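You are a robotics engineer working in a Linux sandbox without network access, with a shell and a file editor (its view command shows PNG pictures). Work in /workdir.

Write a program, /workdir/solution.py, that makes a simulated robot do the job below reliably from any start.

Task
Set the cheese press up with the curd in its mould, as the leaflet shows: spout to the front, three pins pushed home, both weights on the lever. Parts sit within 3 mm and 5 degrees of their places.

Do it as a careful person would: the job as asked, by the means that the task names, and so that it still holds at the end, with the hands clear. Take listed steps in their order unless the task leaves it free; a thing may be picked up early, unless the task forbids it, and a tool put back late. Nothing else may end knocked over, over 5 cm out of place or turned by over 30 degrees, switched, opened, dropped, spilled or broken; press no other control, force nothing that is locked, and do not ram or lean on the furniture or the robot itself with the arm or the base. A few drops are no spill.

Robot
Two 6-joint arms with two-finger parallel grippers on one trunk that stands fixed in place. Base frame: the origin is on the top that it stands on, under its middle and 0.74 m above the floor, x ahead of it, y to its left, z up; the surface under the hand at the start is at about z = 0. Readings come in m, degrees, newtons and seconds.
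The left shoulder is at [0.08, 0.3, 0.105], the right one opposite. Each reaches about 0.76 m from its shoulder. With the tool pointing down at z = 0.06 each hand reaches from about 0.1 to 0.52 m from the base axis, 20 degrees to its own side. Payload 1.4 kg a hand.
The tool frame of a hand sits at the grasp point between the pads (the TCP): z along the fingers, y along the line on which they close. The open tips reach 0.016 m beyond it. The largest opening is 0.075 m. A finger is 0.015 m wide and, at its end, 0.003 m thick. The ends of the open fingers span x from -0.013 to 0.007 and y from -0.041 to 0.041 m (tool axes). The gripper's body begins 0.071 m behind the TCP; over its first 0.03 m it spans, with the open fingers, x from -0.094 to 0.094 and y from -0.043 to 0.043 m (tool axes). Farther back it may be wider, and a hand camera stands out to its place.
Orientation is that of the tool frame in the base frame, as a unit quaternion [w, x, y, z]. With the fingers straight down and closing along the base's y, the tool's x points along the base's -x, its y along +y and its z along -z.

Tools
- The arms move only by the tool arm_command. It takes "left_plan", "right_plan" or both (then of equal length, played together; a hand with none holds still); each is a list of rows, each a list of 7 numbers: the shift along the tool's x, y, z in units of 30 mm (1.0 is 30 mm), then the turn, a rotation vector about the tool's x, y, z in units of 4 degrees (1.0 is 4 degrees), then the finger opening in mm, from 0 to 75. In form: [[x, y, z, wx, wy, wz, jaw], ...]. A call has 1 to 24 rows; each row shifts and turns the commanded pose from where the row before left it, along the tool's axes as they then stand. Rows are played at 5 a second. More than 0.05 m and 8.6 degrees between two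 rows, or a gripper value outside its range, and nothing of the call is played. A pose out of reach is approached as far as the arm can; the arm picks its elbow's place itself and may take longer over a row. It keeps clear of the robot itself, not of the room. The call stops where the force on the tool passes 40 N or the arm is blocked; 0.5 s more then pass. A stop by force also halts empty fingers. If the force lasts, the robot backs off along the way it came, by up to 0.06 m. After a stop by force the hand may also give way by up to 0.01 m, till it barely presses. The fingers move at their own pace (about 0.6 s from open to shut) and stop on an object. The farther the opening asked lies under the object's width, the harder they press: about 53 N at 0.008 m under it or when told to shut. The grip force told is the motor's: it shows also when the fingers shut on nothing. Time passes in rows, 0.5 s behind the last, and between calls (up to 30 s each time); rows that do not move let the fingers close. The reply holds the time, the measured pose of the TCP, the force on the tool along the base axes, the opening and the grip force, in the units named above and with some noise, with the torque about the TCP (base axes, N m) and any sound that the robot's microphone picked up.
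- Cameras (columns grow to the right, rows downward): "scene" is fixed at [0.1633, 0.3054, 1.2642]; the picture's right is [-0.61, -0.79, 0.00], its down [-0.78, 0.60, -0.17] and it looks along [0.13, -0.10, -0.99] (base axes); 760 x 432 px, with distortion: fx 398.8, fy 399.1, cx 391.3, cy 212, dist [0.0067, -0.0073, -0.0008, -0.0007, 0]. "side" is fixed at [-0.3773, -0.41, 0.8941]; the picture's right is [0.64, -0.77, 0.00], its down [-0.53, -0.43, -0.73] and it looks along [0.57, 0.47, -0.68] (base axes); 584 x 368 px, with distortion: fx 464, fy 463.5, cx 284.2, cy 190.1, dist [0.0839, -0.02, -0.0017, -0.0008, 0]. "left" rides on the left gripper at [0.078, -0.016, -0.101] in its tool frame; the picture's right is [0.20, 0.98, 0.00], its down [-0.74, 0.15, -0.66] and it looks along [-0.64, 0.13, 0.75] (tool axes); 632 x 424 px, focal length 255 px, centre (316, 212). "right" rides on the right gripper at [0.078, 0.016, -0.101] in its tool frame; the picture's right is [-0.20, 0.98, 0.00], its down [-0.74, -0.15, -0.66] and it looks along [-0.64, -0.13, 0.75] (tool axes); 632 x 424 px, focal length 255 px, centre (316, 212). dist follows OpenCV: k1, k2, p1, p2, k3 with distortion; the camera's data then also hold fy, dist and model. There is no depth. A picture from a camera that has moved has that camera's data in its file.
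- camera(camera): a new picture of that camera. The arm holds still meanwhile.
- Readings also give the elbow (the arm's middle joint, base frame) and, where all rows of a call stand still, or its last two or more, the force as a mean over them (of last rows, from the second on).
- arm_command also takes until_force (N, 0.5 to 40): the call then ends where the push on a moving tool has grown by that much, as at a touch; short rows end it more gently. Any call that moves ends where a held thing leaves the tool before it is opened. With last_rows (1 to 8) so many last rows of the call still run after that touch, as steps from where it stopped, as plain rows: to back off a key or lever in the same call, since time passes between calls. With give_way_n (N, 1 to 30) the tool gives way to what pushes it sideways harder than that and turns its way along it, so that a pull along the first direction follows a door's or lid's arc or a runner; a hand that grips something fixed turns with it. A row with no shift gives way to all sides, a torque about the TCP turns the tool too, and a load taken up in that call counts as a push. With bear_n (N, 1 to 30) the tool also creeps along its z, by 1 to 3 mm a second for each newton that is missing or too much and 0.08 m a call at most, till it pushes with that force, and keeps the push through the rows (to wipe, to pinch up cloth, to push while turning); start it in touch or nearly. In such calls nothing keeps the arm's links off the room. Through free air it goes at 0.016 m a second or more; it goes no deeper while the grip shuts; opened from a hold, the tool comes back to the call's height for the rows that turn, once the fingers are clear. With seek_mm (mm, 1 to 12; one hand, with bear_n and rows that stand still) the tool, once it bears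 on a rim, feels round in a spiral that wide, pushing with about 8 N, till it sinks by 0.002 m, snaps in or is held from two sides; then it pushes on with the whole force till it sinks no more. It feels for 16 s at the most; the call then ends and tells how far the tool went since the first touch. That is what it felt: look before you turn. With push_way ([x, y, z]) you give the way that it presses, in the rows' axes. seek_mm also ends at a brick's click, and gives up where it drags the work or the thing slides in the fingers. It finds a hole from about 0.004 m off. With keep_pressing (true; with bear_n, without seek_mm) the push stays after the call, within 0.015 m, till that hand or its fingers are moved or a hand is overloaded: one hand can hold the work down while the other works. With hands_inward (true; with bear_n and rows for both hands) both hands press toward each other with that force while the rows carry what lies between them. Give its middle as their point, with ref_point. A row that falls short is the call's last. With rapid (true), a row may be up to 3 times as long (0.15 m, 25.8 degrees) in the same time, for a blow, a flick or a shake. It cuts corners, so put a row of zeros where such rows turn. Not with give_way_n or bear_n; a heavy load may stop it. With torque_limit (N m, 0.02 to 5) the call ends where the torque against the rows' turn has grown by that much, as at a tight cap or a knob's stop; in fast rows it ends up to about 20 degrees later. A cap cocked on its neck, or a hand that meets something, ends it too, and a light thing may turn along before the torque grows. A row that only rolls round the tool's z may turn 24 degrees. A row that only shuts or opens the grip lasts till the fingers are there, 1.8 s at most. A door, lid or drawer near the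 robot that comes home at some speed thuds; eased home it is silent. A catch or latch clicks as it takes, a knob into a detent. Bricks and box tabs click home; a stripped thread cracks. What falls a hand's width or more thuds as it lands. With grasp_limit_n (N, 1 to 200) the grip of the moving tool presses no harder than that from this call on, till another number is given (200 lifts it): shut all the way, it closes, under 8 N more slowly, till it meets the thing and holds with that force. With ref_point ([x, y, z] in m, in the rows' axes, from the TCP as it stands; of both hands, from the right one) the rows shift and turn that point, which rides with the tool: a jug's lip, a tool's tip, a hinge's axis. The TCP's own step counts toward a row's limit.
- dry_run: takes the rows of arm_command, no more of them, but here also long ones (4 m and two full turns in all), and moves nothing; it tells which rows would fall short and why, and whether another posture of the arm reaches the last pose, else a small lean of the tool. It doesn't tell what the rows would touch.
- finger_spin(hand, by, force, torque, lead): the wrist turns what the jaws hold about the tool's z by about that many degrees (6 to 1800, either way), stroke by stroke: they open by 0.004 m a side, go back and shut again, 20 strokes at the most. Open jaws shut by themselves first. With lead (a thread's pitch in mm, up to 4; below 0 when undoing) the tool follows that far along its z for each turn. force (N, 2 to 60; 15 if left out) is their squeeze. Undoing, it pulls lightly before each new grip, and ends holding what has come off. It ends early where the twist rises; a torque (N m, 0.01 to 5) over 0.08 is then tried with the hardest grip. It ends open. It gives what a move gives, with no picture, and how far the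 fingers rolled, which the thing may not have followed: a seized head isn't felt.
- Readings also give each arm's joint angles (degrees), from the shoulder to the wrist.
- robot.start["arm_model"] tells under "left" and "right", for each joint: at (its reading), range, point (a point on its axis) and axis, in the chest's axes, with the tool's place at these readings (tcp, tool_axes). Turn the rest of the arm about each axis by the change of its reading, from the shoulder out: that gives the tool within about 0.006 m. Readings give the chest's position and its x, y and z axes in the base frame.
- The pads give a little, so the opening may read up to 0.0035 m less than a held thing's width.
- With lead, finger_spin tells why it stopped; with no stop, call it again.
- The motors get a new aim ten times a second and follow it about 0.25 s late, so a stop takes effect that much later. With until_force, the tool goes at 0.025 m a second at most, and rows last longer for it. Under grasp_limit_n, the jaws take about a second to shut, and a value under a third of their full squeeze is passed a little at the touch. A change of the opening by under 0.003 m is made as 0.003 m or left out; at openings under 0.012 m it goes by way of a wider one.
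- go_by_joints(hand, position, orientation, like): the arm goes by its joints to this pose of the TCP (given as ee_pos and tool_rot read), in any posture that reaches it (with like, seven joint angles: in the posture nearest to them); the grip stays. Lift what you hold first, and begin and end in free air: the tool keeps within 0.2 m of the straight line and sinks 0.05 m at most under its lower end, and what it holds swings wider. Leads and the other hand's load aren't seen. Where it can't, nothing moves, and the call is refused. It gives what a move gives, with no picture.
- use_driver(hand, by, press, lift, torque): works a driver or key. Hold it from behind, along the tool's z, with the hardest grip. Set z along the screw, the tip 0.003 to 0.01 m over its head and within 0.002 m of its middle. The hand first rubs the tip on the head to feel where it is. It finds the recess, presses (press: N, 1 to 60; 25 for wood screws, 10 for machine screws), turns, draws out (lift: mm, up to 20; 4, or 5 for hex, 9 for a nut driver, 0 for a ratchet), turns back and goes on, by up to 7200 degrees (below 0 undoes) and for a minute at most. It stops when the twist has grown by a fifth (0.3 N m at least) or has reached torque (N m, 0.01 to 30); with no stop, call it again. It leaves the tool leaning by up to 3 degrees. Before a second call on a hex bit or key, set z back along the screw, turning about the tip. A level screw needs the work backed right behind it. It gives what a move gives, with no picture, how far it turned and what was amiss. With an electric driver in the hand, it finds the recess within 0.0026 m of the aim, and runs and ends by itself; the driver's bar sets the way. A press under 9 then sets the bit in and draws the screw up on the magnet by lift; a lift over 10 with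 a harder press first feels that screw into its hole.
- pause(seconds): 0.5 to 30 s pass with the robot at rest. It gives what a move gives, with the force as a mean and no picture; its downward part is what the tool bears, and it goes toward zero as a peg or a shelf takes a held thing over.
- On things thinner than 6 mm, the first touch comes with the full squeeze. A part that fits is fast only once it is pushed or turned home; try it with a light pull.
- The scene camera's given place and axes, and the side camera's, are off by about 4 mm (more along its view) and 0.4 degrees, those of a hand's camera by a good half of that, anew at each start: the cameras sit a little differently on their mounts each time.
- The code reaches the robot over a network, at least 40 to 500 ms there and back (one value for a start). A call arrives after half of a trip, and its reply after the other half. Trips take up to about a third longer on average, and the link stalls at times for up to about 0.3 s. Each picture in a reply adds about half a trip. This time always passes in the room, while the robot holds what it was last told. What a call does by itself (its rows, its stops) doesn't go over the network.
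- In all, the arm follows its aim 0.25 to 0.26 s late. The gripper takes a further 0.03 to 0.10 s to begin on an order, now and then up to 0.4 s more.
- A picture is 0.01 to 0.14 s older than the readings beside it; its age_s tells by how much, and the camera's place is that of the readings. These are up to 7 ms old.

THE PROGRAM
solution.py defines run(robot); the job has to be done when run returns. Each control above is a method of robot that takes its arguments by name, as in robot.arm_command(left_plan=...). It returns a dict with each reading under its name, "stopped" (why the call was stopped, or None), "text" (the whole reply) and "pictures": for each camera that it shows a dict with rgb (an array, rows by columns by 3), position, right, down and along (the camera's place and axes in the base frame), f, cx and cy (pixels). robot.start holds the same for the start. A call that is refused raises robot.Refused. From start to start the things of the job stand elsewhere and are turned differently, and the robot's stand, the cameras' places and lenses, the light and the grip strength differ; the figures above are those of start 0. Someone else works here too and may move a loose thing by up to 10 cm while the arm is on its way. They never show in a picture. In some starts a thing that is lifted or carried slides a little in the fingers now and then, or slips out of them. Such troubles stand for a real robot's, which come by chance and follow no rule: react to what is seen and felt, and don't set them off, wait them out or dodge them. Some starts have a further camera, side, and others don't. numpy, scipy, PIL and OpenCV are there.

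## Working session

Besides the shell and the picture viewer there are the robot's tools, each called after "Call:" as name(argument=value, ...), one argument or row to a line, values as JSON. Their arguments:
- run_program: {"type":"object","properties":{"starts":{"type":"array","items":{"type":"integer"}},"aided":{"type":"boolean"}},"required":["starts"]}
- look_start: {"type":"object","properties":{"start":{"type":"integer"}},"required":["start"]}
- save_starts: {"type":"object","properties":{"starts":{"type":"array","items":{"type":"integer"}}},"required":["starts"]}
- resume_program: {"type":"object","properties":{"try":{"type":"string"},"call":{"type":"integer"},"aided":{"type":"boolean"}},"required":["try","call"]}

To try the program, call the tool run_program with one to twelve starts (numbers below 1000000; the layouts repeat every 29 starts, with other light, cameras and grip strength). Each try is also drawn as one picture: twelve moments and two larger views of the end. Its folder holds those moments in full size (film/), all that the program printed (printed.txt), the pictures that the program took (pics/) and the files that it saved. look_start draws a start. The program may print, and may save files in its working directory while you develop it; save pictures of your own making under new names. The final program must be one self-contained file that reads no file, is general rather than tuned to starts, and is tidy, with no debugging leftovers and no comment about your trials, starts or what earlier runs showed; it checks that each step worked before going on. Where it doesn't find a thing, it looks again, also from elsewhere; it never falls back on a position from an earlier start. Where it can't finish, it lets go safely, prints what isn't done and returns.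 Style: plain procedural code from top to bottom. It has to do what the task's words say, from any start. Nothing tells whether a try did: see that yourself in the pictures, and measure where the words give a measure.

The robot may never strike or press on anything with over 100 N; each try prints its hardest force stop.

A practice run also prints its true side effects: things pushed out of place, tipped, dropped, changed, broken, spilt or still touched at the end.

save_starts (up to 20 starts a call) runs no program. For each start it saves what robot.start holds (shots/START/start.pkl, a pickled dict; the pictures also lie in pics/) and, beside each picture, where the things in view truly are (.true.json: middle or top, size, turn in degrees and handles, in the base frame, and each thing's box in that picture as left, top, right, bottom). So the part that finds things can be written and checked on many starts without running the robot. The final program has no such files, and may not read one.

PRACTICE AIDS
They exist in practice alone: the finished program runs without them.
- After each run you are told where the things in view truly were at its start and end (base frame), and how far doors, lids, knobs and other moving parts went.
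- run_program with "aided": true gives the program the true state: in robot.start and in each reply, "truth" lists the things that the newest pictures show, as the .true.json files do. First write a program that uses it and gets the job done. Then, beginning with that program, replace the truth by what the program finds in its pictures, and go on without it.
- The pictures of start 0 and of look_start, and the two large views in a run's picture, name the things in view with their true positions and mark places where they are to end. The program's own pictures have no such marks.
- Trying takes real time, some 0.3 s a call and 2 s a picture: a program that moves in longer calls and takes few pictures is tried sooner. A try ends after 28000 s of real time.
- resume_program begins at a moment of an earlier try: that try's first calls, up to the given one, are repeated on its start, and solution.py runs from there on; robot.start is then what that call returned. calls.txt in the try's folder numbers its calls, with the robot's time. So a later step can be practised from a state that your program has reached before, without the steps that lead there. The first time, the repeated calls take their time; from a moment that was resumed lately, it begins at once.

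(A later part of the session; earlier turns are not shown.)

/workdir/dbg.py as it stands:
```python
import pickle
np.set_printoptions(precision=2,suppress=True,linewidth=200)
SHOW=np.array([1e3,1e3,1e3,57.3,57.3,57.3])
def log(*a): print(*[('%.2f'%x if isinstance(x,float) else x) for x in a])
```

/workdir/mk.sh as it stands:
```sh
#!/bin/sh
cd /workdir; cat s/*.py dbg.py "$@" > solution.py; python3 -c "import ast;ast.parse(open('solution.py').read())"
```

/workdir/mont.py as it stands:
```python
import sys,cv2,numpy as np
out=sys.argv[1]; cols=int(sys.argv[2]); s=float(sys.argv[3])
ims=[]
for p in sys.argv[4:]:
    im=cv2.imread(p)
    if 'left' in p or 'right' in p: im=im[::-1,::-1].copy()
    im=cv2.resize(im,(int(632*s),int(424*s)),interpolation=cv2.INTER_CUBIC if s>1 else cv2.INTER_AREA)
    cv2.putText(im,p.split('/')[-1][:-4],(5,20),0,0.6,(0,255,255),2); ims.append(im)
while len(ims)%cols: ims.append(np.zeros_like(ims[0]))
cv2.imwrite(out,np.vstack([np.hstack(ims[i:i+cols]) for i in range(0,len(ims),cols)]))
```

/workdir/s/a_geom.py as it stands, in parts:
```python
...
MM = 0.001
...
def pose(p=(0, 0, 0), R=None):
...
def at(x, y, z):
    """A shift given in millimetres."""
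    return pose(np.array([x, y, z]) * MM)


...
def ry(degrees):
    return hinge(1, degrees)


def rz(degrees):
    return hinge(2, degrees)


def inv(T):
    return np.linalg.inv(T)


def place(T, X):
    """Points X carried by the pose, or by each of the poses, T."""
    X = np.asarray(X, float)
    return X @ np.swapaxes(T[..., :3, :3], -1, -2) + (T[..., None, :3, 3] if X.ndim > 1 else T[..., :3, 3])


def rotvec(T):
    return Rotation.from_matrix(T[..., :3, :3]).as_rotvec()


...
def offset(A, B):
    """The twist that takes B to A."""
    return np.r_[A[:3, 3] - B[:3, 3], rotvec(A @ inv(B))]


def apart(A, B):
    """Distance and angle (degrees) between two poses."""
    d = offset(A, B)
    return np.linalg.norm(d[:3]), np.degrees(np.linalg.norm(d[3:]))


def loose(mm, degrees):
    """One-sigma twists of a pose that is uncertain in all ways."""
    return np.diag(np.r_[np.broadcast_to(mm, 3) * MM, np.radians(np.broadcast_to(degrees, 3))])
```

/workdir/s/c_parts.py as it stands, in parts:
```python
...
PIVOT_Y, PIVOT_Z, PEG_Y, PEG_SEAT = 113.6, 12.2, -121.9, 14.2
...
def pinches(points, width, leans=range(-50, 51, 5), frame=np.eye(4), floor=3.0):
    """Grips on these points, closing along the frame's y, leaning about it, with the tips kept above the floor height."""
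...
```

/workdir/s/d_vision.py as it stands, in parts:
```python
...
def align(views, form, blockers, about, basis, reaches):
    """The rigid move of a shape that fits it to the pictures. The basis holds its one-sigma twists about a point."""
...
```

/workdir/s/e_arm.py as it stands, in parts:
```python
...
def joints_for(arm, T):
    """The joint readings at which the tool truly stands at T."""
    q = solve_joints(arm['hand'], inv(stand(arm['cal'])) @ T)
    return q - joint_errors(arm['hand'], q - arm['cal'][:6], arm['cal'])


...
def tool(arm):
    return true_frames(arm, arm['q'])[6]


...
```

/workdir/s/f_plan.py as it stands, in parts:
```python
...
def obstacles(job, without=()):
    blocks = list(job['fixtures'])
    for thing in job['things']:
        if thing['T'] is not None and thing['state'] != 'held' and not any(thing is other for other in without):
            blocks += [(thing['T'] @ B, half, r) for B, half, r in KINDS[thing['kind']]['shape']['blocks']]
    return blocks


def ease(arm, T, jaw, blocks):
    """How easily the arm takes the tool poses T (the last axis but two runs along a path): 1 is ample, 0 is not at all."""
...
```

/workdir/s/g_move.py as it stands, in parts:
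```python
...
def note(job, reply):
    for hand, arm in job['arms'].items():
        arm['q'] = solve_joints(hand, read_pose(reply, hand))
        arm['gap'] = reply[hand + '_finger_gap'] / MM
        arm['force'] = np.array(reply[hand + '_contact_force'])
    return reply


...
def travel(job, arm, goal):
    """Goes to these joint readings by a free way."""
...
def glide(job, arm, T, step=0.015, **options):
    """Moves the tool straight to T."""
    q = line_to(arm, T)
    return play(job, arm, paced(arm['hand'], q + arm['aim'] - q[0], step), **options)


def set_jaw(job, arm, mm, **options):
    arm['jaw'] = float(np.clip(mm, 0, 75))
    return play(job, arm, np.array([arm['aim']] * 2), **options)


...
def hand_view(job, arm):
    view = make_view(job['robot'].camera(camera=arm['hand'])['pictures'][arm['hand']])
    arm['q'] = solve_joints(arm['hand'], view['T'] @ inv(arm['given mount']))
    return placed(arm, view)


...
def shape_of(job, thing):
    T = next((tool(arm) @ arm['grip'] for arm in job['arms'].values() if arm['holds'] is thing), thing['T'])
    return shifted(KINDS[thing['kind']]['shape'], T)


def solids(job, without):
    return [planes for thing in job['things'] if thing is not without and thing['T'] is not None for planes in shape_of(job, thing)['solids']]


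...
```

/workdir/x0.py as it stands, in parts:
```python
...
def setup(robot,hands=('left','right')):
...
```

Call:
run_program(
  starts=[8],
  aided=true,
)

```text
start 8: the program ran to its end; ended at 151 s after 73 calls; force stops 0; side effects: none; picture: runs/007_start8/film.png
truly, at the start (base frame, m): steel whey tray middle [0.252, 0.386, 0.009], turned -68.0 degrees; white cheese mould middle [0.167, 0.142, 0.039], turned -60.0 degrees; fresh curd middle [0.353, 0.233, 0.035], turned -77.0 degrees; green follower middle [0.532, 0.005, 0.017], turned 110.0 degrees; oak cross beam middle [0.245, -0.167, 0.012], turned -88.0 degrees; red press pin middle [0.329, -0.159, 0.008], turned -111.0 degrees; red press pin middle [0.355, -0.231, 0.008], turned -70.0 degrees; red press pin middle [0.337, -0.293, 0.008], turned -98.0 degrees; beech plunger middle [0.165, -0.104, 0.037], turned -118.0 degrees; ash lever middle [0.448, -0.316, 0.028], turned -87.0 degrees; iron press weight middle [0.204, -0.368, 0.009], turned -102.0 degrees; iron press weight middle [0.294, -0.43, 0.009], turned -133.0 degrees; curd stand middle [0.353, 0.233, 0.003], turned -77.0 degrees; cheese press leaflet middle [0.658, 0.382, 0.133], turned -89.0 degrees; plunger stand middle [0.233, 0.035, 0.013], turned -90.0 degrees
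truly, at the end (base frame, m): steel whey tray middle [0.252, 0.386, 0.009], turned -68.0 degrees; white cheese mould middle [0.167, 0.142, 0.039], turned -60.0 degrees; fresh curd middle [0.353, 0.233, 0.035], turned -77.0 degrees; green follower middle [0.532, 0.005, 0.017], turned 110.0 degrees; oak cross beam middle [0.245, -0.167, 0.012], turned -88.0 degrees; red press pin middle [0.329, -0.159, 0.008], turned -111.0 degrees; red press pin middle [0.355, -0.231, 0.008], turned -70.0 degrees; red press pin middle [0.337, -0.293, 0.008], turned -98.0 degrees; beech plunger middle [0.165, -0.104, 0.037], turned -118.0 degrees; ash lever middle [0.448, -0.316, 0.028], turned -87.0 degrees; iron press weight middle [0.204, -0.368, 0.009], turned -102.0 degrees; iron press weight middle [0.294, -0.43, 0.009], turned -133.0 degrees; plunger stand middle [0.233, 0.035, 0.013], turned -90.0 degrees
 [-1.  -0.6 -1.3]
0 [1.18 0.38 0.7  1.13 1.45 1.08] [-0.03  0.31 -0.22 -0.16 -0.12 -0.19] [-1.1 -1.3 -2. ]
0 [-1.6  -0.37  0.43 -0.22 -0.5  -0.27] [ 0.08  0.38 -0.49  0.28  0.1  -0.3 ] [-1.5  0.2 -0.6]
1 [ 1.54 -1.33 -0.86 -0.6  -0.8   0.71] [ 0.05  0.13 -0.15  0.1   0.21  0.06] [ 1.1  0.5 -0.3]
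1 [-0.41  0.14  0.78 -0.34  0.27 -1.6 ] [-0.23  0.28 -0.4   0.17 -0.05 -0.19] [ 0.3 -0.6  0.5]
1 [ 0.58 -0.4   0.2  -1.3   0.36  0.91] [ 0.12  0.28 -0.35  0.23  0.34  0.01] [-0.3 -0.7 -1.4]
1 [-0.62 -0.36  2.15  1.18 -0.6  -0.73] [-0.41  0.11 -0.13  0.18 -0.26 -0.44] [0.2 0.5 1.1]
1 [ 1.71  0.58 -0.32 -0.12  0.75  1.56] [-0.03  0.3  -0.26  0.06  0.19 -0.04] [-1.1  0.7 -1.2]
1 [-0.59 -0.95 -1.27  0.53 -1.9  -0.33] [-0.19  0.45 -0.43  0.25  0.02 -0.13] [ 0.7  0.2 -0.1]
1 [-0.3  -0.98  1.68 -0.99  0.88  0.58] [-0.34  0.27 -0.27  0.27 -0.28 -0.33] [ 0.3  0.1 -1. ]
1 [ 0.18  1.19  0.11 -0.44 -0.63 -0.76] [-0.13  0.14 -0.16  0.18 -0.23 -0.48] [-1.5 -0.9 -1.3]
2 [ 1.07 -1.01 -0.22  1.09  0.63  0.91] [-0.17  0.22 -0.32  0.1  -0.11 -0.17] [ 0.3  0.  -1.5]
2 [-0.77  0.17  0.09 -1.46 -0.08  0.96] [-0.37  0.08 -0.07  0.05 -0.5  -0.23] [-1.1 -1.1 -0.8]
2 [ 1.13 -0.71  0.57 -0.46  1.18  0.62] [-0.52  0.16 -0.06 -0.16 -0.56 -0.33] [-1.4 -0.3 -1.7]
2 [ 0.12  1.51 -0.51  1.28  0.72 -0.16] [-0.49  0.07 -0.08 -0.04 -0.32 -0.32] [-0.8  0.9 -0.9]
2 [ 0.41 -1.8   0.03  1.53  0.39 -1.22] [-0.28  0.09 -0.19  0.19 -0.3  -0.24] [ 0.1 -0.2  0. ]
2 [-0.1   0.66  0.41 -1.21  0.94  1.36] [-0.2   0.16 -0.14  0.06 -0.16 -0.1 ] [0.9 0.5 0. ]
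2 [ 0.31 -1.17  0.02 -1.76  0.28  1.15] [-0.09  0.16 -0.14  0.08  0.04 -0.01] [1.  0.5 0.2]
2 [-0.38 -0.27 -0.5   0.23 -2.62 -1.63] [-0.13  0.38 -0.37  0.3  -0.06 -0.16] [-0.9 -0.3 -1.2]
time: 147.9
left_ee_pos: [-0.0431, 0.583, 0.1943]
left_tool_rot: [-0.15, 0.79, -0.555, -0.212]
left_contact_force: [-0.5, -0.3, 0.5]
left_ft_torque: [-0.01, -0.01, 0.01]
left_finger_gap: 0.075
left_finger_force: 0.0
left_joint angles: [-110.1, -10.1, 0.0, 100.3, 59.7, 89.8, -0.2]
left_elbow: [0.0689, 0.275, 0.3651]
right_ee_pos: [0.3055, -0.2444, 0.223]
right_tool_rot: [0.314, -0.072, 0.945, 0.057]
right_contact_force: [-1.0, 0.7, -1.3]
right_ft_torque: [0.01, -0.04, 0.0]
right_finger_gap: 0.075
right_finger_force: 0.1
right_joint angles: [10.8, -25.1, 0.0, 106.3, 61.5, 87.7, 2.9]
right_elbow: [-0.0301, -0.3171, 0.344]
chest position: [0.0001, 0.0, 0.1049]
chest axes: [[1.0, 0.0, 0.0], [0.0, 1.0, 0.0], [0.0, 0.0, 1.0]]
[0. 0. 0. 0. 0. 0.]
[ 0.01 -0.07  0.06 -0.1   0.02  0.  ]
```

```bash
cd /workdir; head -42 runs/007_start8/printed.txt; sed -n 1,6p runs/007_start8/calls.txt | cut -c1-200; tail -4 runs/007_start8/calls.txt | cut -c1-200
```

```text
sight left 0.69 47 55.83 [  8.07 -15.41 -16.11  -0.56  -3.23  -0.  ]
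sight right 0.92 49 55.68 [ 0.43 -1.21  0.33  0.91 -3.57 -1.65]
sight left 0.98 481 18.03 [-8.93  4.38 12.47  0.05 -2.21  2.23]
sight left 0.96 394 5.95 [ 0.14 -0.25 -2.7  -0.16  0.72  0.43]
sight left 0.95 465 4.34 [-0.1   1.07 -0.11 -0.5  -0.09  0.17]
sight left 0.96 388 4.63 [ 0.6   0.18  2.36  0.63 -0.37 -0.  ]
sight left 0.92 287 4.45 [-0.2   0.18 -0.01 -0.34  0.03  0.14]
[-0.8   0.55  0.5   2.33 -1.29 -1.81 10.04  4.61 -1.23  0.3  -0.63 -0.01  0.1   0.33  0.24 -0.43  0.15  0.07  0.22  0.03 -0.01]
sight right 0.93 463 21.18 [-7.8   8.7   5.07  2.95 -1.1  -0.14]
sight right 0.91 367 5.91 [-0.06 -0.19  0.72  0.02  0.04 -0.14]
sight right 0.93 442 4.36 [ 0.08 -1.54  0.24 -0.12  0.19 -0.3 ]
sight right 0.96 394 4.38 [ 0.51  0.51  0.04 -0.07  0.    0.2 ]
sight right 0.89 263 4.32 [ 0.73 -0.01  0.37  0.2   0.03 -0.1 ]
[ 0.09  0.31  0.07  4.85  0.77 -1.89 22.18  2.39 -6.64 -0.37 -1.18  0.04  0.09  0.3   0.23 -0.32  0.15  0.08  0.04  0.03 -0.03]
0 [ 0.55 -0.64  2.1   0.3  -1.62  0.74] [-0.25  0.26 -0.35 -0.05 -0.07 -0.28] [0.2 0.7 1.4]
0 [ 3.78  2.98 -3.68 -4.06 -0.2  -0.69] [-0.12  0.21 -0.24  0.3   0.04  0.14] [ 0.2 -0.8 -0.4]
0 [-10.77  -3.71  -1.39   1.3    0.2   -1.21] [ 0.05  0.44 -0.41  0.13  0.02 -0.18] [ 0.  -0.1 -1.3]
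0 [ 8.16  3.34  3.76  6.17 -0.38  2.19] [ 0.03  0.21 -0.25 -0.05  0.1  -0.  ] [-1.7 -0.3 -2.1]
0 [ 1.44 -3.06 -1.59 -6.81  0.52 -0.39] [ 0.03  0.4  -0.42  0.37  0.18  0.01] [-0.3 -0.4 -0.8]
0 [-5.77 -1.31  2.17  4.02  1.84  0.4 ] [ 0.01  0.41 -0.43 -0.04 -0.09 -0.25] [ 0.  -0.1  0.1]
0 [ 1.06 -0.17  3.26  2.89 -4.33  3.72] [-0.18  0.04 -0.01 -0.37  0.02 -0.25] [0.9 0.5 1. ]
0 [ 6.18  2.69 -1.55 -5.05  8.13  1.59] [-0.11  0.29 -0.39  0.29 -0.02 -0.05] [ 0.2 -0.9 -1. ]
0 [ 1.48  1.31  0.67 -2.97 -4.37 -3.86] [-0.31  0.28 -0.27  0.2  -0.24 -0.22] [-0.1  0.2  0.5]
0 [-8.96 -3.04  0.49  5.52 -3.3  -3.74] [ 0.25  0.32 -0.14 -0.2   0.45  0.04] [-1.   0.5 -1.3]
0 [ 2.3  -5.02  4.07 -3.38  4.09  1.17] [-0.23  0.23 -0.2   0.14 -0.29 -0.21] [ 2.  -0.1  2. ]
0 [ 6.29  7.25 -3.12 -5.26 -0.54  3.04] [ 0.15  0.11 -0.19  0.23  0.28 -0.04] [-0.9 -0.8 -1.5]
0 [-4.3  -4.45 -0.62  5.59 -0.84 -1.45] [ 0.04  0.31 -0.27 -0.13  0.1  -0.16] [ 1.2  0.1 -0.4]
0 [-0.61  1.26 -0.71  0.54  0.07 -1.05] [ 0.05  0.3  -0.26 -0.05  0.16  0.08] [ 2.2 -0.8  2.2]
0 [-0.85 -1.12  0.5   1.21 -0.39  1.59] [ 0.05  0.31 -0.18 -0.18  0.05 -0.47] [ 0.3 -0.1 -2.8]
0 [ 0.54  0.25 -0.43 -1.03  0.55  0.08] [-0.1   0.19 -0.03  0.14 -0.    0.07] [-1.4  0.5 -2.2]
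0 [ 0.36 -1.49 -0.52 -0.54  0.16 -0.1 ] [-0.17  0.39 -0.19  0.19 -0.04 -0.27] [ 0.6 -0.9 -0.8]
0 [-0.02 -0.69  1.52 -0.11 -0.69  0.05] [ 0.07  0.24 -0.26 -0.01  0.31 -0.22] [ 0.9 -0.2  1. ]
0 [-1.32  0.63 -0.61  0.84  0.07 -0.03] [-0.28  0.18 -0.14 -0.1  -0.19 -0.32] [1.5 0.2 1.7]
0 [ 2.05 -0.87  1.34  0.47  0.74  0.89] [-0.04  0.21 -0.26 -0.09  0.11  0.14] [ 0.9 -1.1  1.2]
0 [ 0.09  0.75 -0.54 -1.2  -0.69 -1.3 ] [-0.14  0.33 -0.22  0.28  0.04 -0.24] [-0.7  0.7 -0.8]
0 [-1.19 -0.68 -0.17 -0.05 -0.59  0.86] [-0.11  0.25 -0.36  0.11  0.02 -0.55] [-1.  -0.6 -1.3]
0 [1.18 0.38 0.7  1.13 1.45 1.08] [-0.03  0.31 -0.22 -0.16 -0.12 -0.19] [-1.1 -1.3 -2. ]
0 [-1.6  -0.37  0.43 -0.22 -0.5  -0.27] [ 0.08  0.38 -0.49  0.28  0.1  -0.3 ] [-1.5  0.2 -0.6]
1 [ 1.54 -1.33 -0.86 -0.6  -0.8   0.71] [ 0.05  0.13 -0.15  0.1   0.21  0.06] [ 1.1  0.5 -0.3]
1 [-0.41  0.14  0.78 -0.34  0.27 -1.6 ] [-0.23  0.28 -0.4   0.17 -0.05 -0.19] [ 0.3 -0.6  0.5]
1 [ 0.58 -0.4   0.2  -1.3   0.36  0.91] [ 0.12  0.28 -0.35  0.23  0.34  0.01] [-0.3 -0.7 -1.4]
1 [-0.62 -0.36  2.15  1.18 -0.6  -0.73] [-0.41  0.11 -0.13  0.18 -0.26 -0.44] [0.2 0.5 1.1]
1 0.9 s go_by_joints
2 6.2 s arm_command
3 7.0 s go_by_joints
4 12.3 s arm_command
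5 17.7 s arm_command
6 18.9 s arm_command
70 143.9 s arm_command
71 147.1 s arm_command
72 147.9 s go_by_joints
73 151.4 s pause
```

```bash
cd /workdir; cat >> s/g_move.py <<'E'
def home_in(job, arm, T, within=0.5 * MM, tries=5):
    """Glides to T and corrects what the joints' friction leaves."""
    for _ in range(tries):
        reply = glide(job, arm, T)
        distance, angle = apart(tool(arm), T)
        if reply['stopped'] or (distance < within and angle < within * 600):
            break
    return reply


def measure(job, thing, views, basis, reaches, about=None):
    """Fits a thing's pose to the views; gives the fit and that pose."""
    T = next((tool(arm) @ arm['grip'] for arm in job['arms'].values() if arm['holds'] is thing), thing['T'])
    fit = align(views, shape_of(job, thing), solids(job, thing), T[:3, 3] if about is None else about, basis, reaches)
    return fit, fit['move'] @ T


E
cat > x1.py <<'E'
def tip_low(G,w):
    return place(G,MM*np.array([(x,s*w/2,16) for x in(-6,6.5) for s in(1,-1)]))[:,2].min()
def trial(job,arm,th,G,w,name,force=200):
    log('==',name)
    T=th['T']@G; travel(job,arm,joints_for(arm,at(0,0,60)@T)); set_jaw(job,arm,w)
    v=hand_view(job,arm); f,th['T']=measure(job,th,[v],loose((5,5,1.5),(.3,.3,2)),(16,7,4,3)); T=th['T']@G
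    glide(job,arm,at(0,0,25)@T); v2=hand_view(job,arm); f,th['T']=measure(job,th,[v,v2],loose((2,2,1.5),(.3,.3,1)),(7,4,3)); T=th['T']@G
    log('seen',f['share'],f['count'],th['T'][:3,3]*1e3)
    home_in(job,arm,at(0,0,8)@T); home_in(job,arm,T,tries=3); log('at',offset(tool(arm),T)*SHOW)
    set_jaw(job,arm,0,grasp_limit_n=force); arm['holds']=th; arm['grip']=inv(T)@th['T']; th['state']='held'; G0=arm['grip']
    def look(tag):
        v=hand_view(job,arm); f,P=measure(job,th,[v],loose(3,5),(30,12,5,3),tool(arm)[:3,3]); arm['grip']=inv(tool(arm))@P
        c=inv(G0)@[0,0,.011,1]; D=inv(G0)@arm['grip']; log(tag,'gap',arm['gap'],f['share'],f['count'],((D@c)-c)[:3]*1e3,np.degrees(rotvec(D)),'tilt',np.degrees(rotvec(inv(th['T'])@P)))
    look('shut'); r=glide(job,arm,at(0,0,50)@T); log(r['stopped']); look('lifted')
    note(job,job['robot'].pause(seconds=20)); look('20s')
    for d in(20,-20,20,0): glide(job,arm,at(0,d,55)@T,step=0.03)
    note(job,job['robot'].pause(seconds=30)); look('60s')
    try: glide(job,arm,at(0,0,20)@th['T']@inv(arm['grip'])); glide(job,arm,at(0,0,1)@th['T']@inv(arm['grip']))
    except Setback as e: log(e)
    set_jaw(job,arm,w); arm['holds']=None; th['state']='loose'; glide(job,arm,at(0,0,60)@tool(arm))
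def run(robot):
    job=setup(robot,['right']); R=job['arms']['right']
    beam=[t for t in job['things'] if t['kind']=='beam'][0]; lever=[t for t in job['things'] if t['kind']=='lever'][0]
    def best(th,Gs,w):
        T=np.array([[at(0,0,d)@th['T']@G for d in(0,30,60)] for G in Gs]); e=ease(R,T,w,obstacles(job,[th])); log('ease',e.max()); return Gs[np.argmax(e)]
    for sk,y,lean in((10,0,20),(18,0,20),(26,0,20),(0,118,45)):
        Gs=[]
        for s in(90,-90):
            for k in(1,-1):
                G=at(0,0,12)@ry(sk*k)@at(0,0,-12)@pinches([(-y,0,10)],46,[lean],rz(s))[0][0]
                Gs.append(at(0,0,1.5-tip_low(G,60)*1e3)@G)
        try: trial(job,R,beam,best(beam,Gs,60),60,f'beam skew {sk} y {y}')
        except Setback as e: log(e)
    Gs=[at(0,PEG_Y,0)@rz(a)@pinches([(0,0,22)],6.6,[30])[0][0] for a in(45,135,225,315)]
    trial(job,R,lever,best(lever,Gs,25),25,'peg')
E
./mk.sh x0.py x1.py
```

```text
(no output)
```

Call:
run_program(
  starts=[0],
  aided=true,
)

```text
start 0: the program crashed; ended at 449 s after 150 calls; force stops 1, the hardest at 40 N; side effects: none; picture: runs/008_start0/film.png
truly, at the start (base frame, m): steel whey tray middle [0.297, 0.536, 0.009], turned -91.0 degrees; white cheese mould middle [0.248, 0.358, 0.039], turned -102.0 degrees; fresh curd middle [0.37, 0.363, 0.035], turned 172.0 degrees; green follower middle [0.092, 0.008, 0.017], turned 178.0 degrees; oak cross beam middle [0.26, -0.101, 0.012], turned -89.0 degrees; red press pin middle [0.363, -0.074, 0.008], turned -97.0 degrees; red press pin middle [0.395, -0.142, 0.008], turned -93.0 degrees; red press pin middle [0.391, -0.188, 0.008], turned -93.0 degrees; beech plunger middle [0.547, 0.068, 0.037], turned 166.0 degrees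; ash lever middle [0.534, -0.211, 0.028], turned -59.0 degrees; iron press weight middle [0.173, -0.23, 0.009], turned -59.0 degrees; iron press weight middle [0.345, -0.253, 0.009], turned 172.0 degrees; curd stand middle [0.384, 0.343, 0.003], turned -99.0 degrees; plunger stand middle [0.233, 0.135, 0.013], turned -90.0 degrees; cheese press leaflet middle [0.629, 0.438, 0.133], turned -97.0 degrees
truly, at the end (base frame, m): steel whey tray middle [0.297, 0.536, 0.009], turned -91.0 degrees; white cheese mould middle [0.248, 0.358, 0.039], turned -102.0 degrees; fresh curd middle [0.37, 0.363, 0.035], turned 172.0 degrees; green follower middle [0.092, 0.008, 0.017], turned 178.0 degrees; oak cross beam middle [0.223, -0.084, 0.012], turned -110.0 degrees; red press pin middle [0.363, -0.074, 0.008], turned -97.0 degrees; red press pin middle [0.395, -0.142, 0.008], turned -93.0 degrees; red press pin middle [0.391, -0.188, 0.008], turned -93.0 degrees; beech plunger middle [0.547, 0.068, 0.037], turned 166.0 degrees; ash lever middle [0.506, -0.228, 0.01], turned -69.0 degrees; iron press weight middle [0.167, -0.23, 0.009], turned -53.0 degrees; iron press weight middle [0.345, -0.253, 0.009], turned 172.0 degrees
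6  1.08 -5.13] [-0.33 13.2  -0.34] tilt [-0.76 13.06 -0.31]
20s gap 45.50 0.93 106 [-1.76  1.03 -5.05] [-0.33 14.18 -0.31] tilt [-0.71 13.94 -0.27]
60s gap 45.50 0.89 102 [-1.8   1.41 -5.31] [-0.52 13.24 -0.27] tilt [-0.49 13.42 -0.4 ]
ease 0.66
== beam skew 26 y 0
seen 0.95 233 [ 256.84 -106.7     2.22]
at [ 0.81 -0.43 -0.59  0.18 -0.23  0.36]
shut gap 41.60 0.31 36 [1.4  0.43 0.15] [-0.1   2.17  4.22] tilt [0.16 1.66 4.63]
None
lifted gap 13.60 0.19 15 [-2.02 -2.06 -1.9 ] [-0.9   2.57  7.2 ] tilt [-1.11  2.28  7.59]
20s gap 13.60 0.17 14 [-2.26 -2.3  -1.73] [-1.    2.69  7.36] tilt [-1.18  2.34  7.74]
60s gap 13.60 0.19 15 [-1.93 -2.14 -2.01] [2.5  2.29 9.21] tilt [2.54 2.4  8.85]
ease 0.78
== beam skew 0 y 118
seen 0.16 61 [ 261.2  -102.83    5.1 ]
at [ 0.47  0.54 -0.14 -0.05 -0.03 -0.09]
shut gap 0.00 0.65 62 [-2.5  -0.81  2.37] [-2.82 -5.69  1.15] tilt [-2.94 -5.55  1.42]
None
lifted gap 0.00 0.04 4 [-1.09 -1.1   1.57] [-4.35 -5.56  1.24] tilt [-4.25 -5.59  1.07]
20s gap 0.00 0.33 10 [ 5.86 -2.7   4.03] [-4.47  0.64 -0.59] tilt [-4.35  0.53 -0.77]
60s gap 0.00 0.35 12 [ 6.72 -1.95  8.99] [-4.76 -0.14 -0.39] tilt [-4.62 -0.2  -0.61]
ease 1.00
== peg
seen 0.56 116 [ 533.32 -216.04    1.61]
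at [ 0.2   0.31 -0.08 -0.2   0.1  -0.16]
shut gap 22.70 0.64 76 [ 0.57 -0.64  1.49] [-0.35 -2.04  0.47] tilt [-0.39 -1.98  0.3 ]
None
lifted gap 22.70 0.80 94 [ 0.43 -2.54  0.1 ] [-7.08 -9.58  3.01] tilt [-6.99 -9.24  2.94]
20s gap 22.70 0.82 97 [ 0.37 -2.41  0.05] [ -7.6  -10.22   2.65] tilt [-7.6  -9.99  2.59]
60s gap 22.40 0.87 103 [-1.13 -0.55 -0.16] [-10.67 -13.8   -1.  ] tilt [-10.22 -13.78  -1.19]
out of the right arm's reach
Traceback (most recent call last):
  File "solution.py", line 929, in run
    trial(job,R,lever,best(lever,Gs,25),25,'peg')
    ~~~~~^^^^^^^^^^^^^^^^^^^^^^^^^^^^^^^^^^^^^^^^
  File "solution.py", line 914, in trial
    set_jaw(job,arm,w); arm['holds']=None; th['state']='loose'; glide(job,arm,at(0,0,60)@tool(arm))
                                                                ~~~~~^^^^^^^^^^^^^^^^^^^^^^^^^^^^^^
  File "solution.py", line 778, in glide
    q = line_to(arm, T)
  File "solution.py", line 772, in line_to
    raise Setback('out of the %s arm\'s reach' % arm['hand'])
<run_path>.Setback: out of the right arm's reach
```

```bash
cd /workdir; grep -v ^sight runs/008_start0/printed.txt | head -16; ls runs/008_start0/pics | tr '\n' ' '; cd runs/008_start0/pics; python3 ../../../mont.py ../../../v/a.png 3 0.7 $(ls *.png | sed -n '8p;9p;14p;15p;19p;20p;21p;30p;32p')
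```

```text
[-0.48 -0.32  0.69 -2.2   0.3  -0.88 -5.63  1.14  1.37 -0.19 -1.01  0.04  0.11  0.22  0.41  0.12 -0.06 -0.09 -0.05  0.07  0.  ]
ease 0.54
== beam skew 10 y 0
seen 0.85 177 [ 257.83 -103.44    1.38]
at [-0.58 -0.2  -0.57 -0.17  0.09  0.11]
shut gap 46.90 0.88 104 [ 0.13  1.05 -0.76] [ 0.14  4.95 -0.17] tilt [ 0.01  4.92 -0.34]
None
lifted gap 45.80 0.90 105 [-0.31  1.21 -3.06] [0.02 8.58 0.13] tilt [-0.29  8.62  0.3 ]
20s gap 45.80 0.93 109 [-0.34  1.21 -3.05] [0.01 8.76 0.16] tilt [-0.24  8.73  0.36]
60s gap 45.80 0.90 105 [-0.35  1.17 -3.07] [-0.05  8.87  0.17] tilt [-0.06  8.92  0.01]
ease 0.66
== beam skew 18 y 0
seen 0.94 210 [ 258.41 -104.83    1.68]
at [ 0.15 -0.27 -0.26  0.19 -0.27 -0.19]
shut gap 47.90 0.91 105 [-1.17  0.79 -1.26] [-0.07  3.9  -0.08] tilt [0.17 3.67 0.04]
None
000_left.json 000_left.png 000_right.json 000_right.png 000_scene.json 000_scene.png 000_side.json 000_side.png 010_right.json 010_right.png 012_right.json 012_right.png 015_right.json 015_right.png 017_right.json 017_right.png 026_right.json 026_right.png 029_right.json 029_right.png 038_right.json 038_right.png 041_right.json 041_right.png 044_right.json 044_right.png 052_right.json 052_right.png 060_right.json 060_right.png 062_right.json 062_right.png 074_right.json 074_right.png 076_right.json 076_right.png 079_right.json 079_right.png 086_right.json 086_right.png 093_right.json 093_right.png 096_right.json 096_right.png 102_right.json 102_right.png 104_right.json 104_right.png 107_right.json 107_right.png 114_right.json 114_right.png 121_right.json 121_right.png 123_right.json 123_right.png 134_right.json 134_right.png 136_right.json 136_right.png 139_right.json 139_right.png 146_right.json 146_right.png 153_right.json 153_right.png 155_right.json 155_right.png 164_right.json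 164_right.png 166_right.json 166_right.png 169_right.json 169_right.png 176_right.json 176_right.png 
```

```bash
cd /workdir/runs/008_start0/pics; python3 ../../../mont.py ../../../v/a.png 2 0.9 038_right.png 074_right.png 164_right.png 166_right.png
```

```text
(no output)
```

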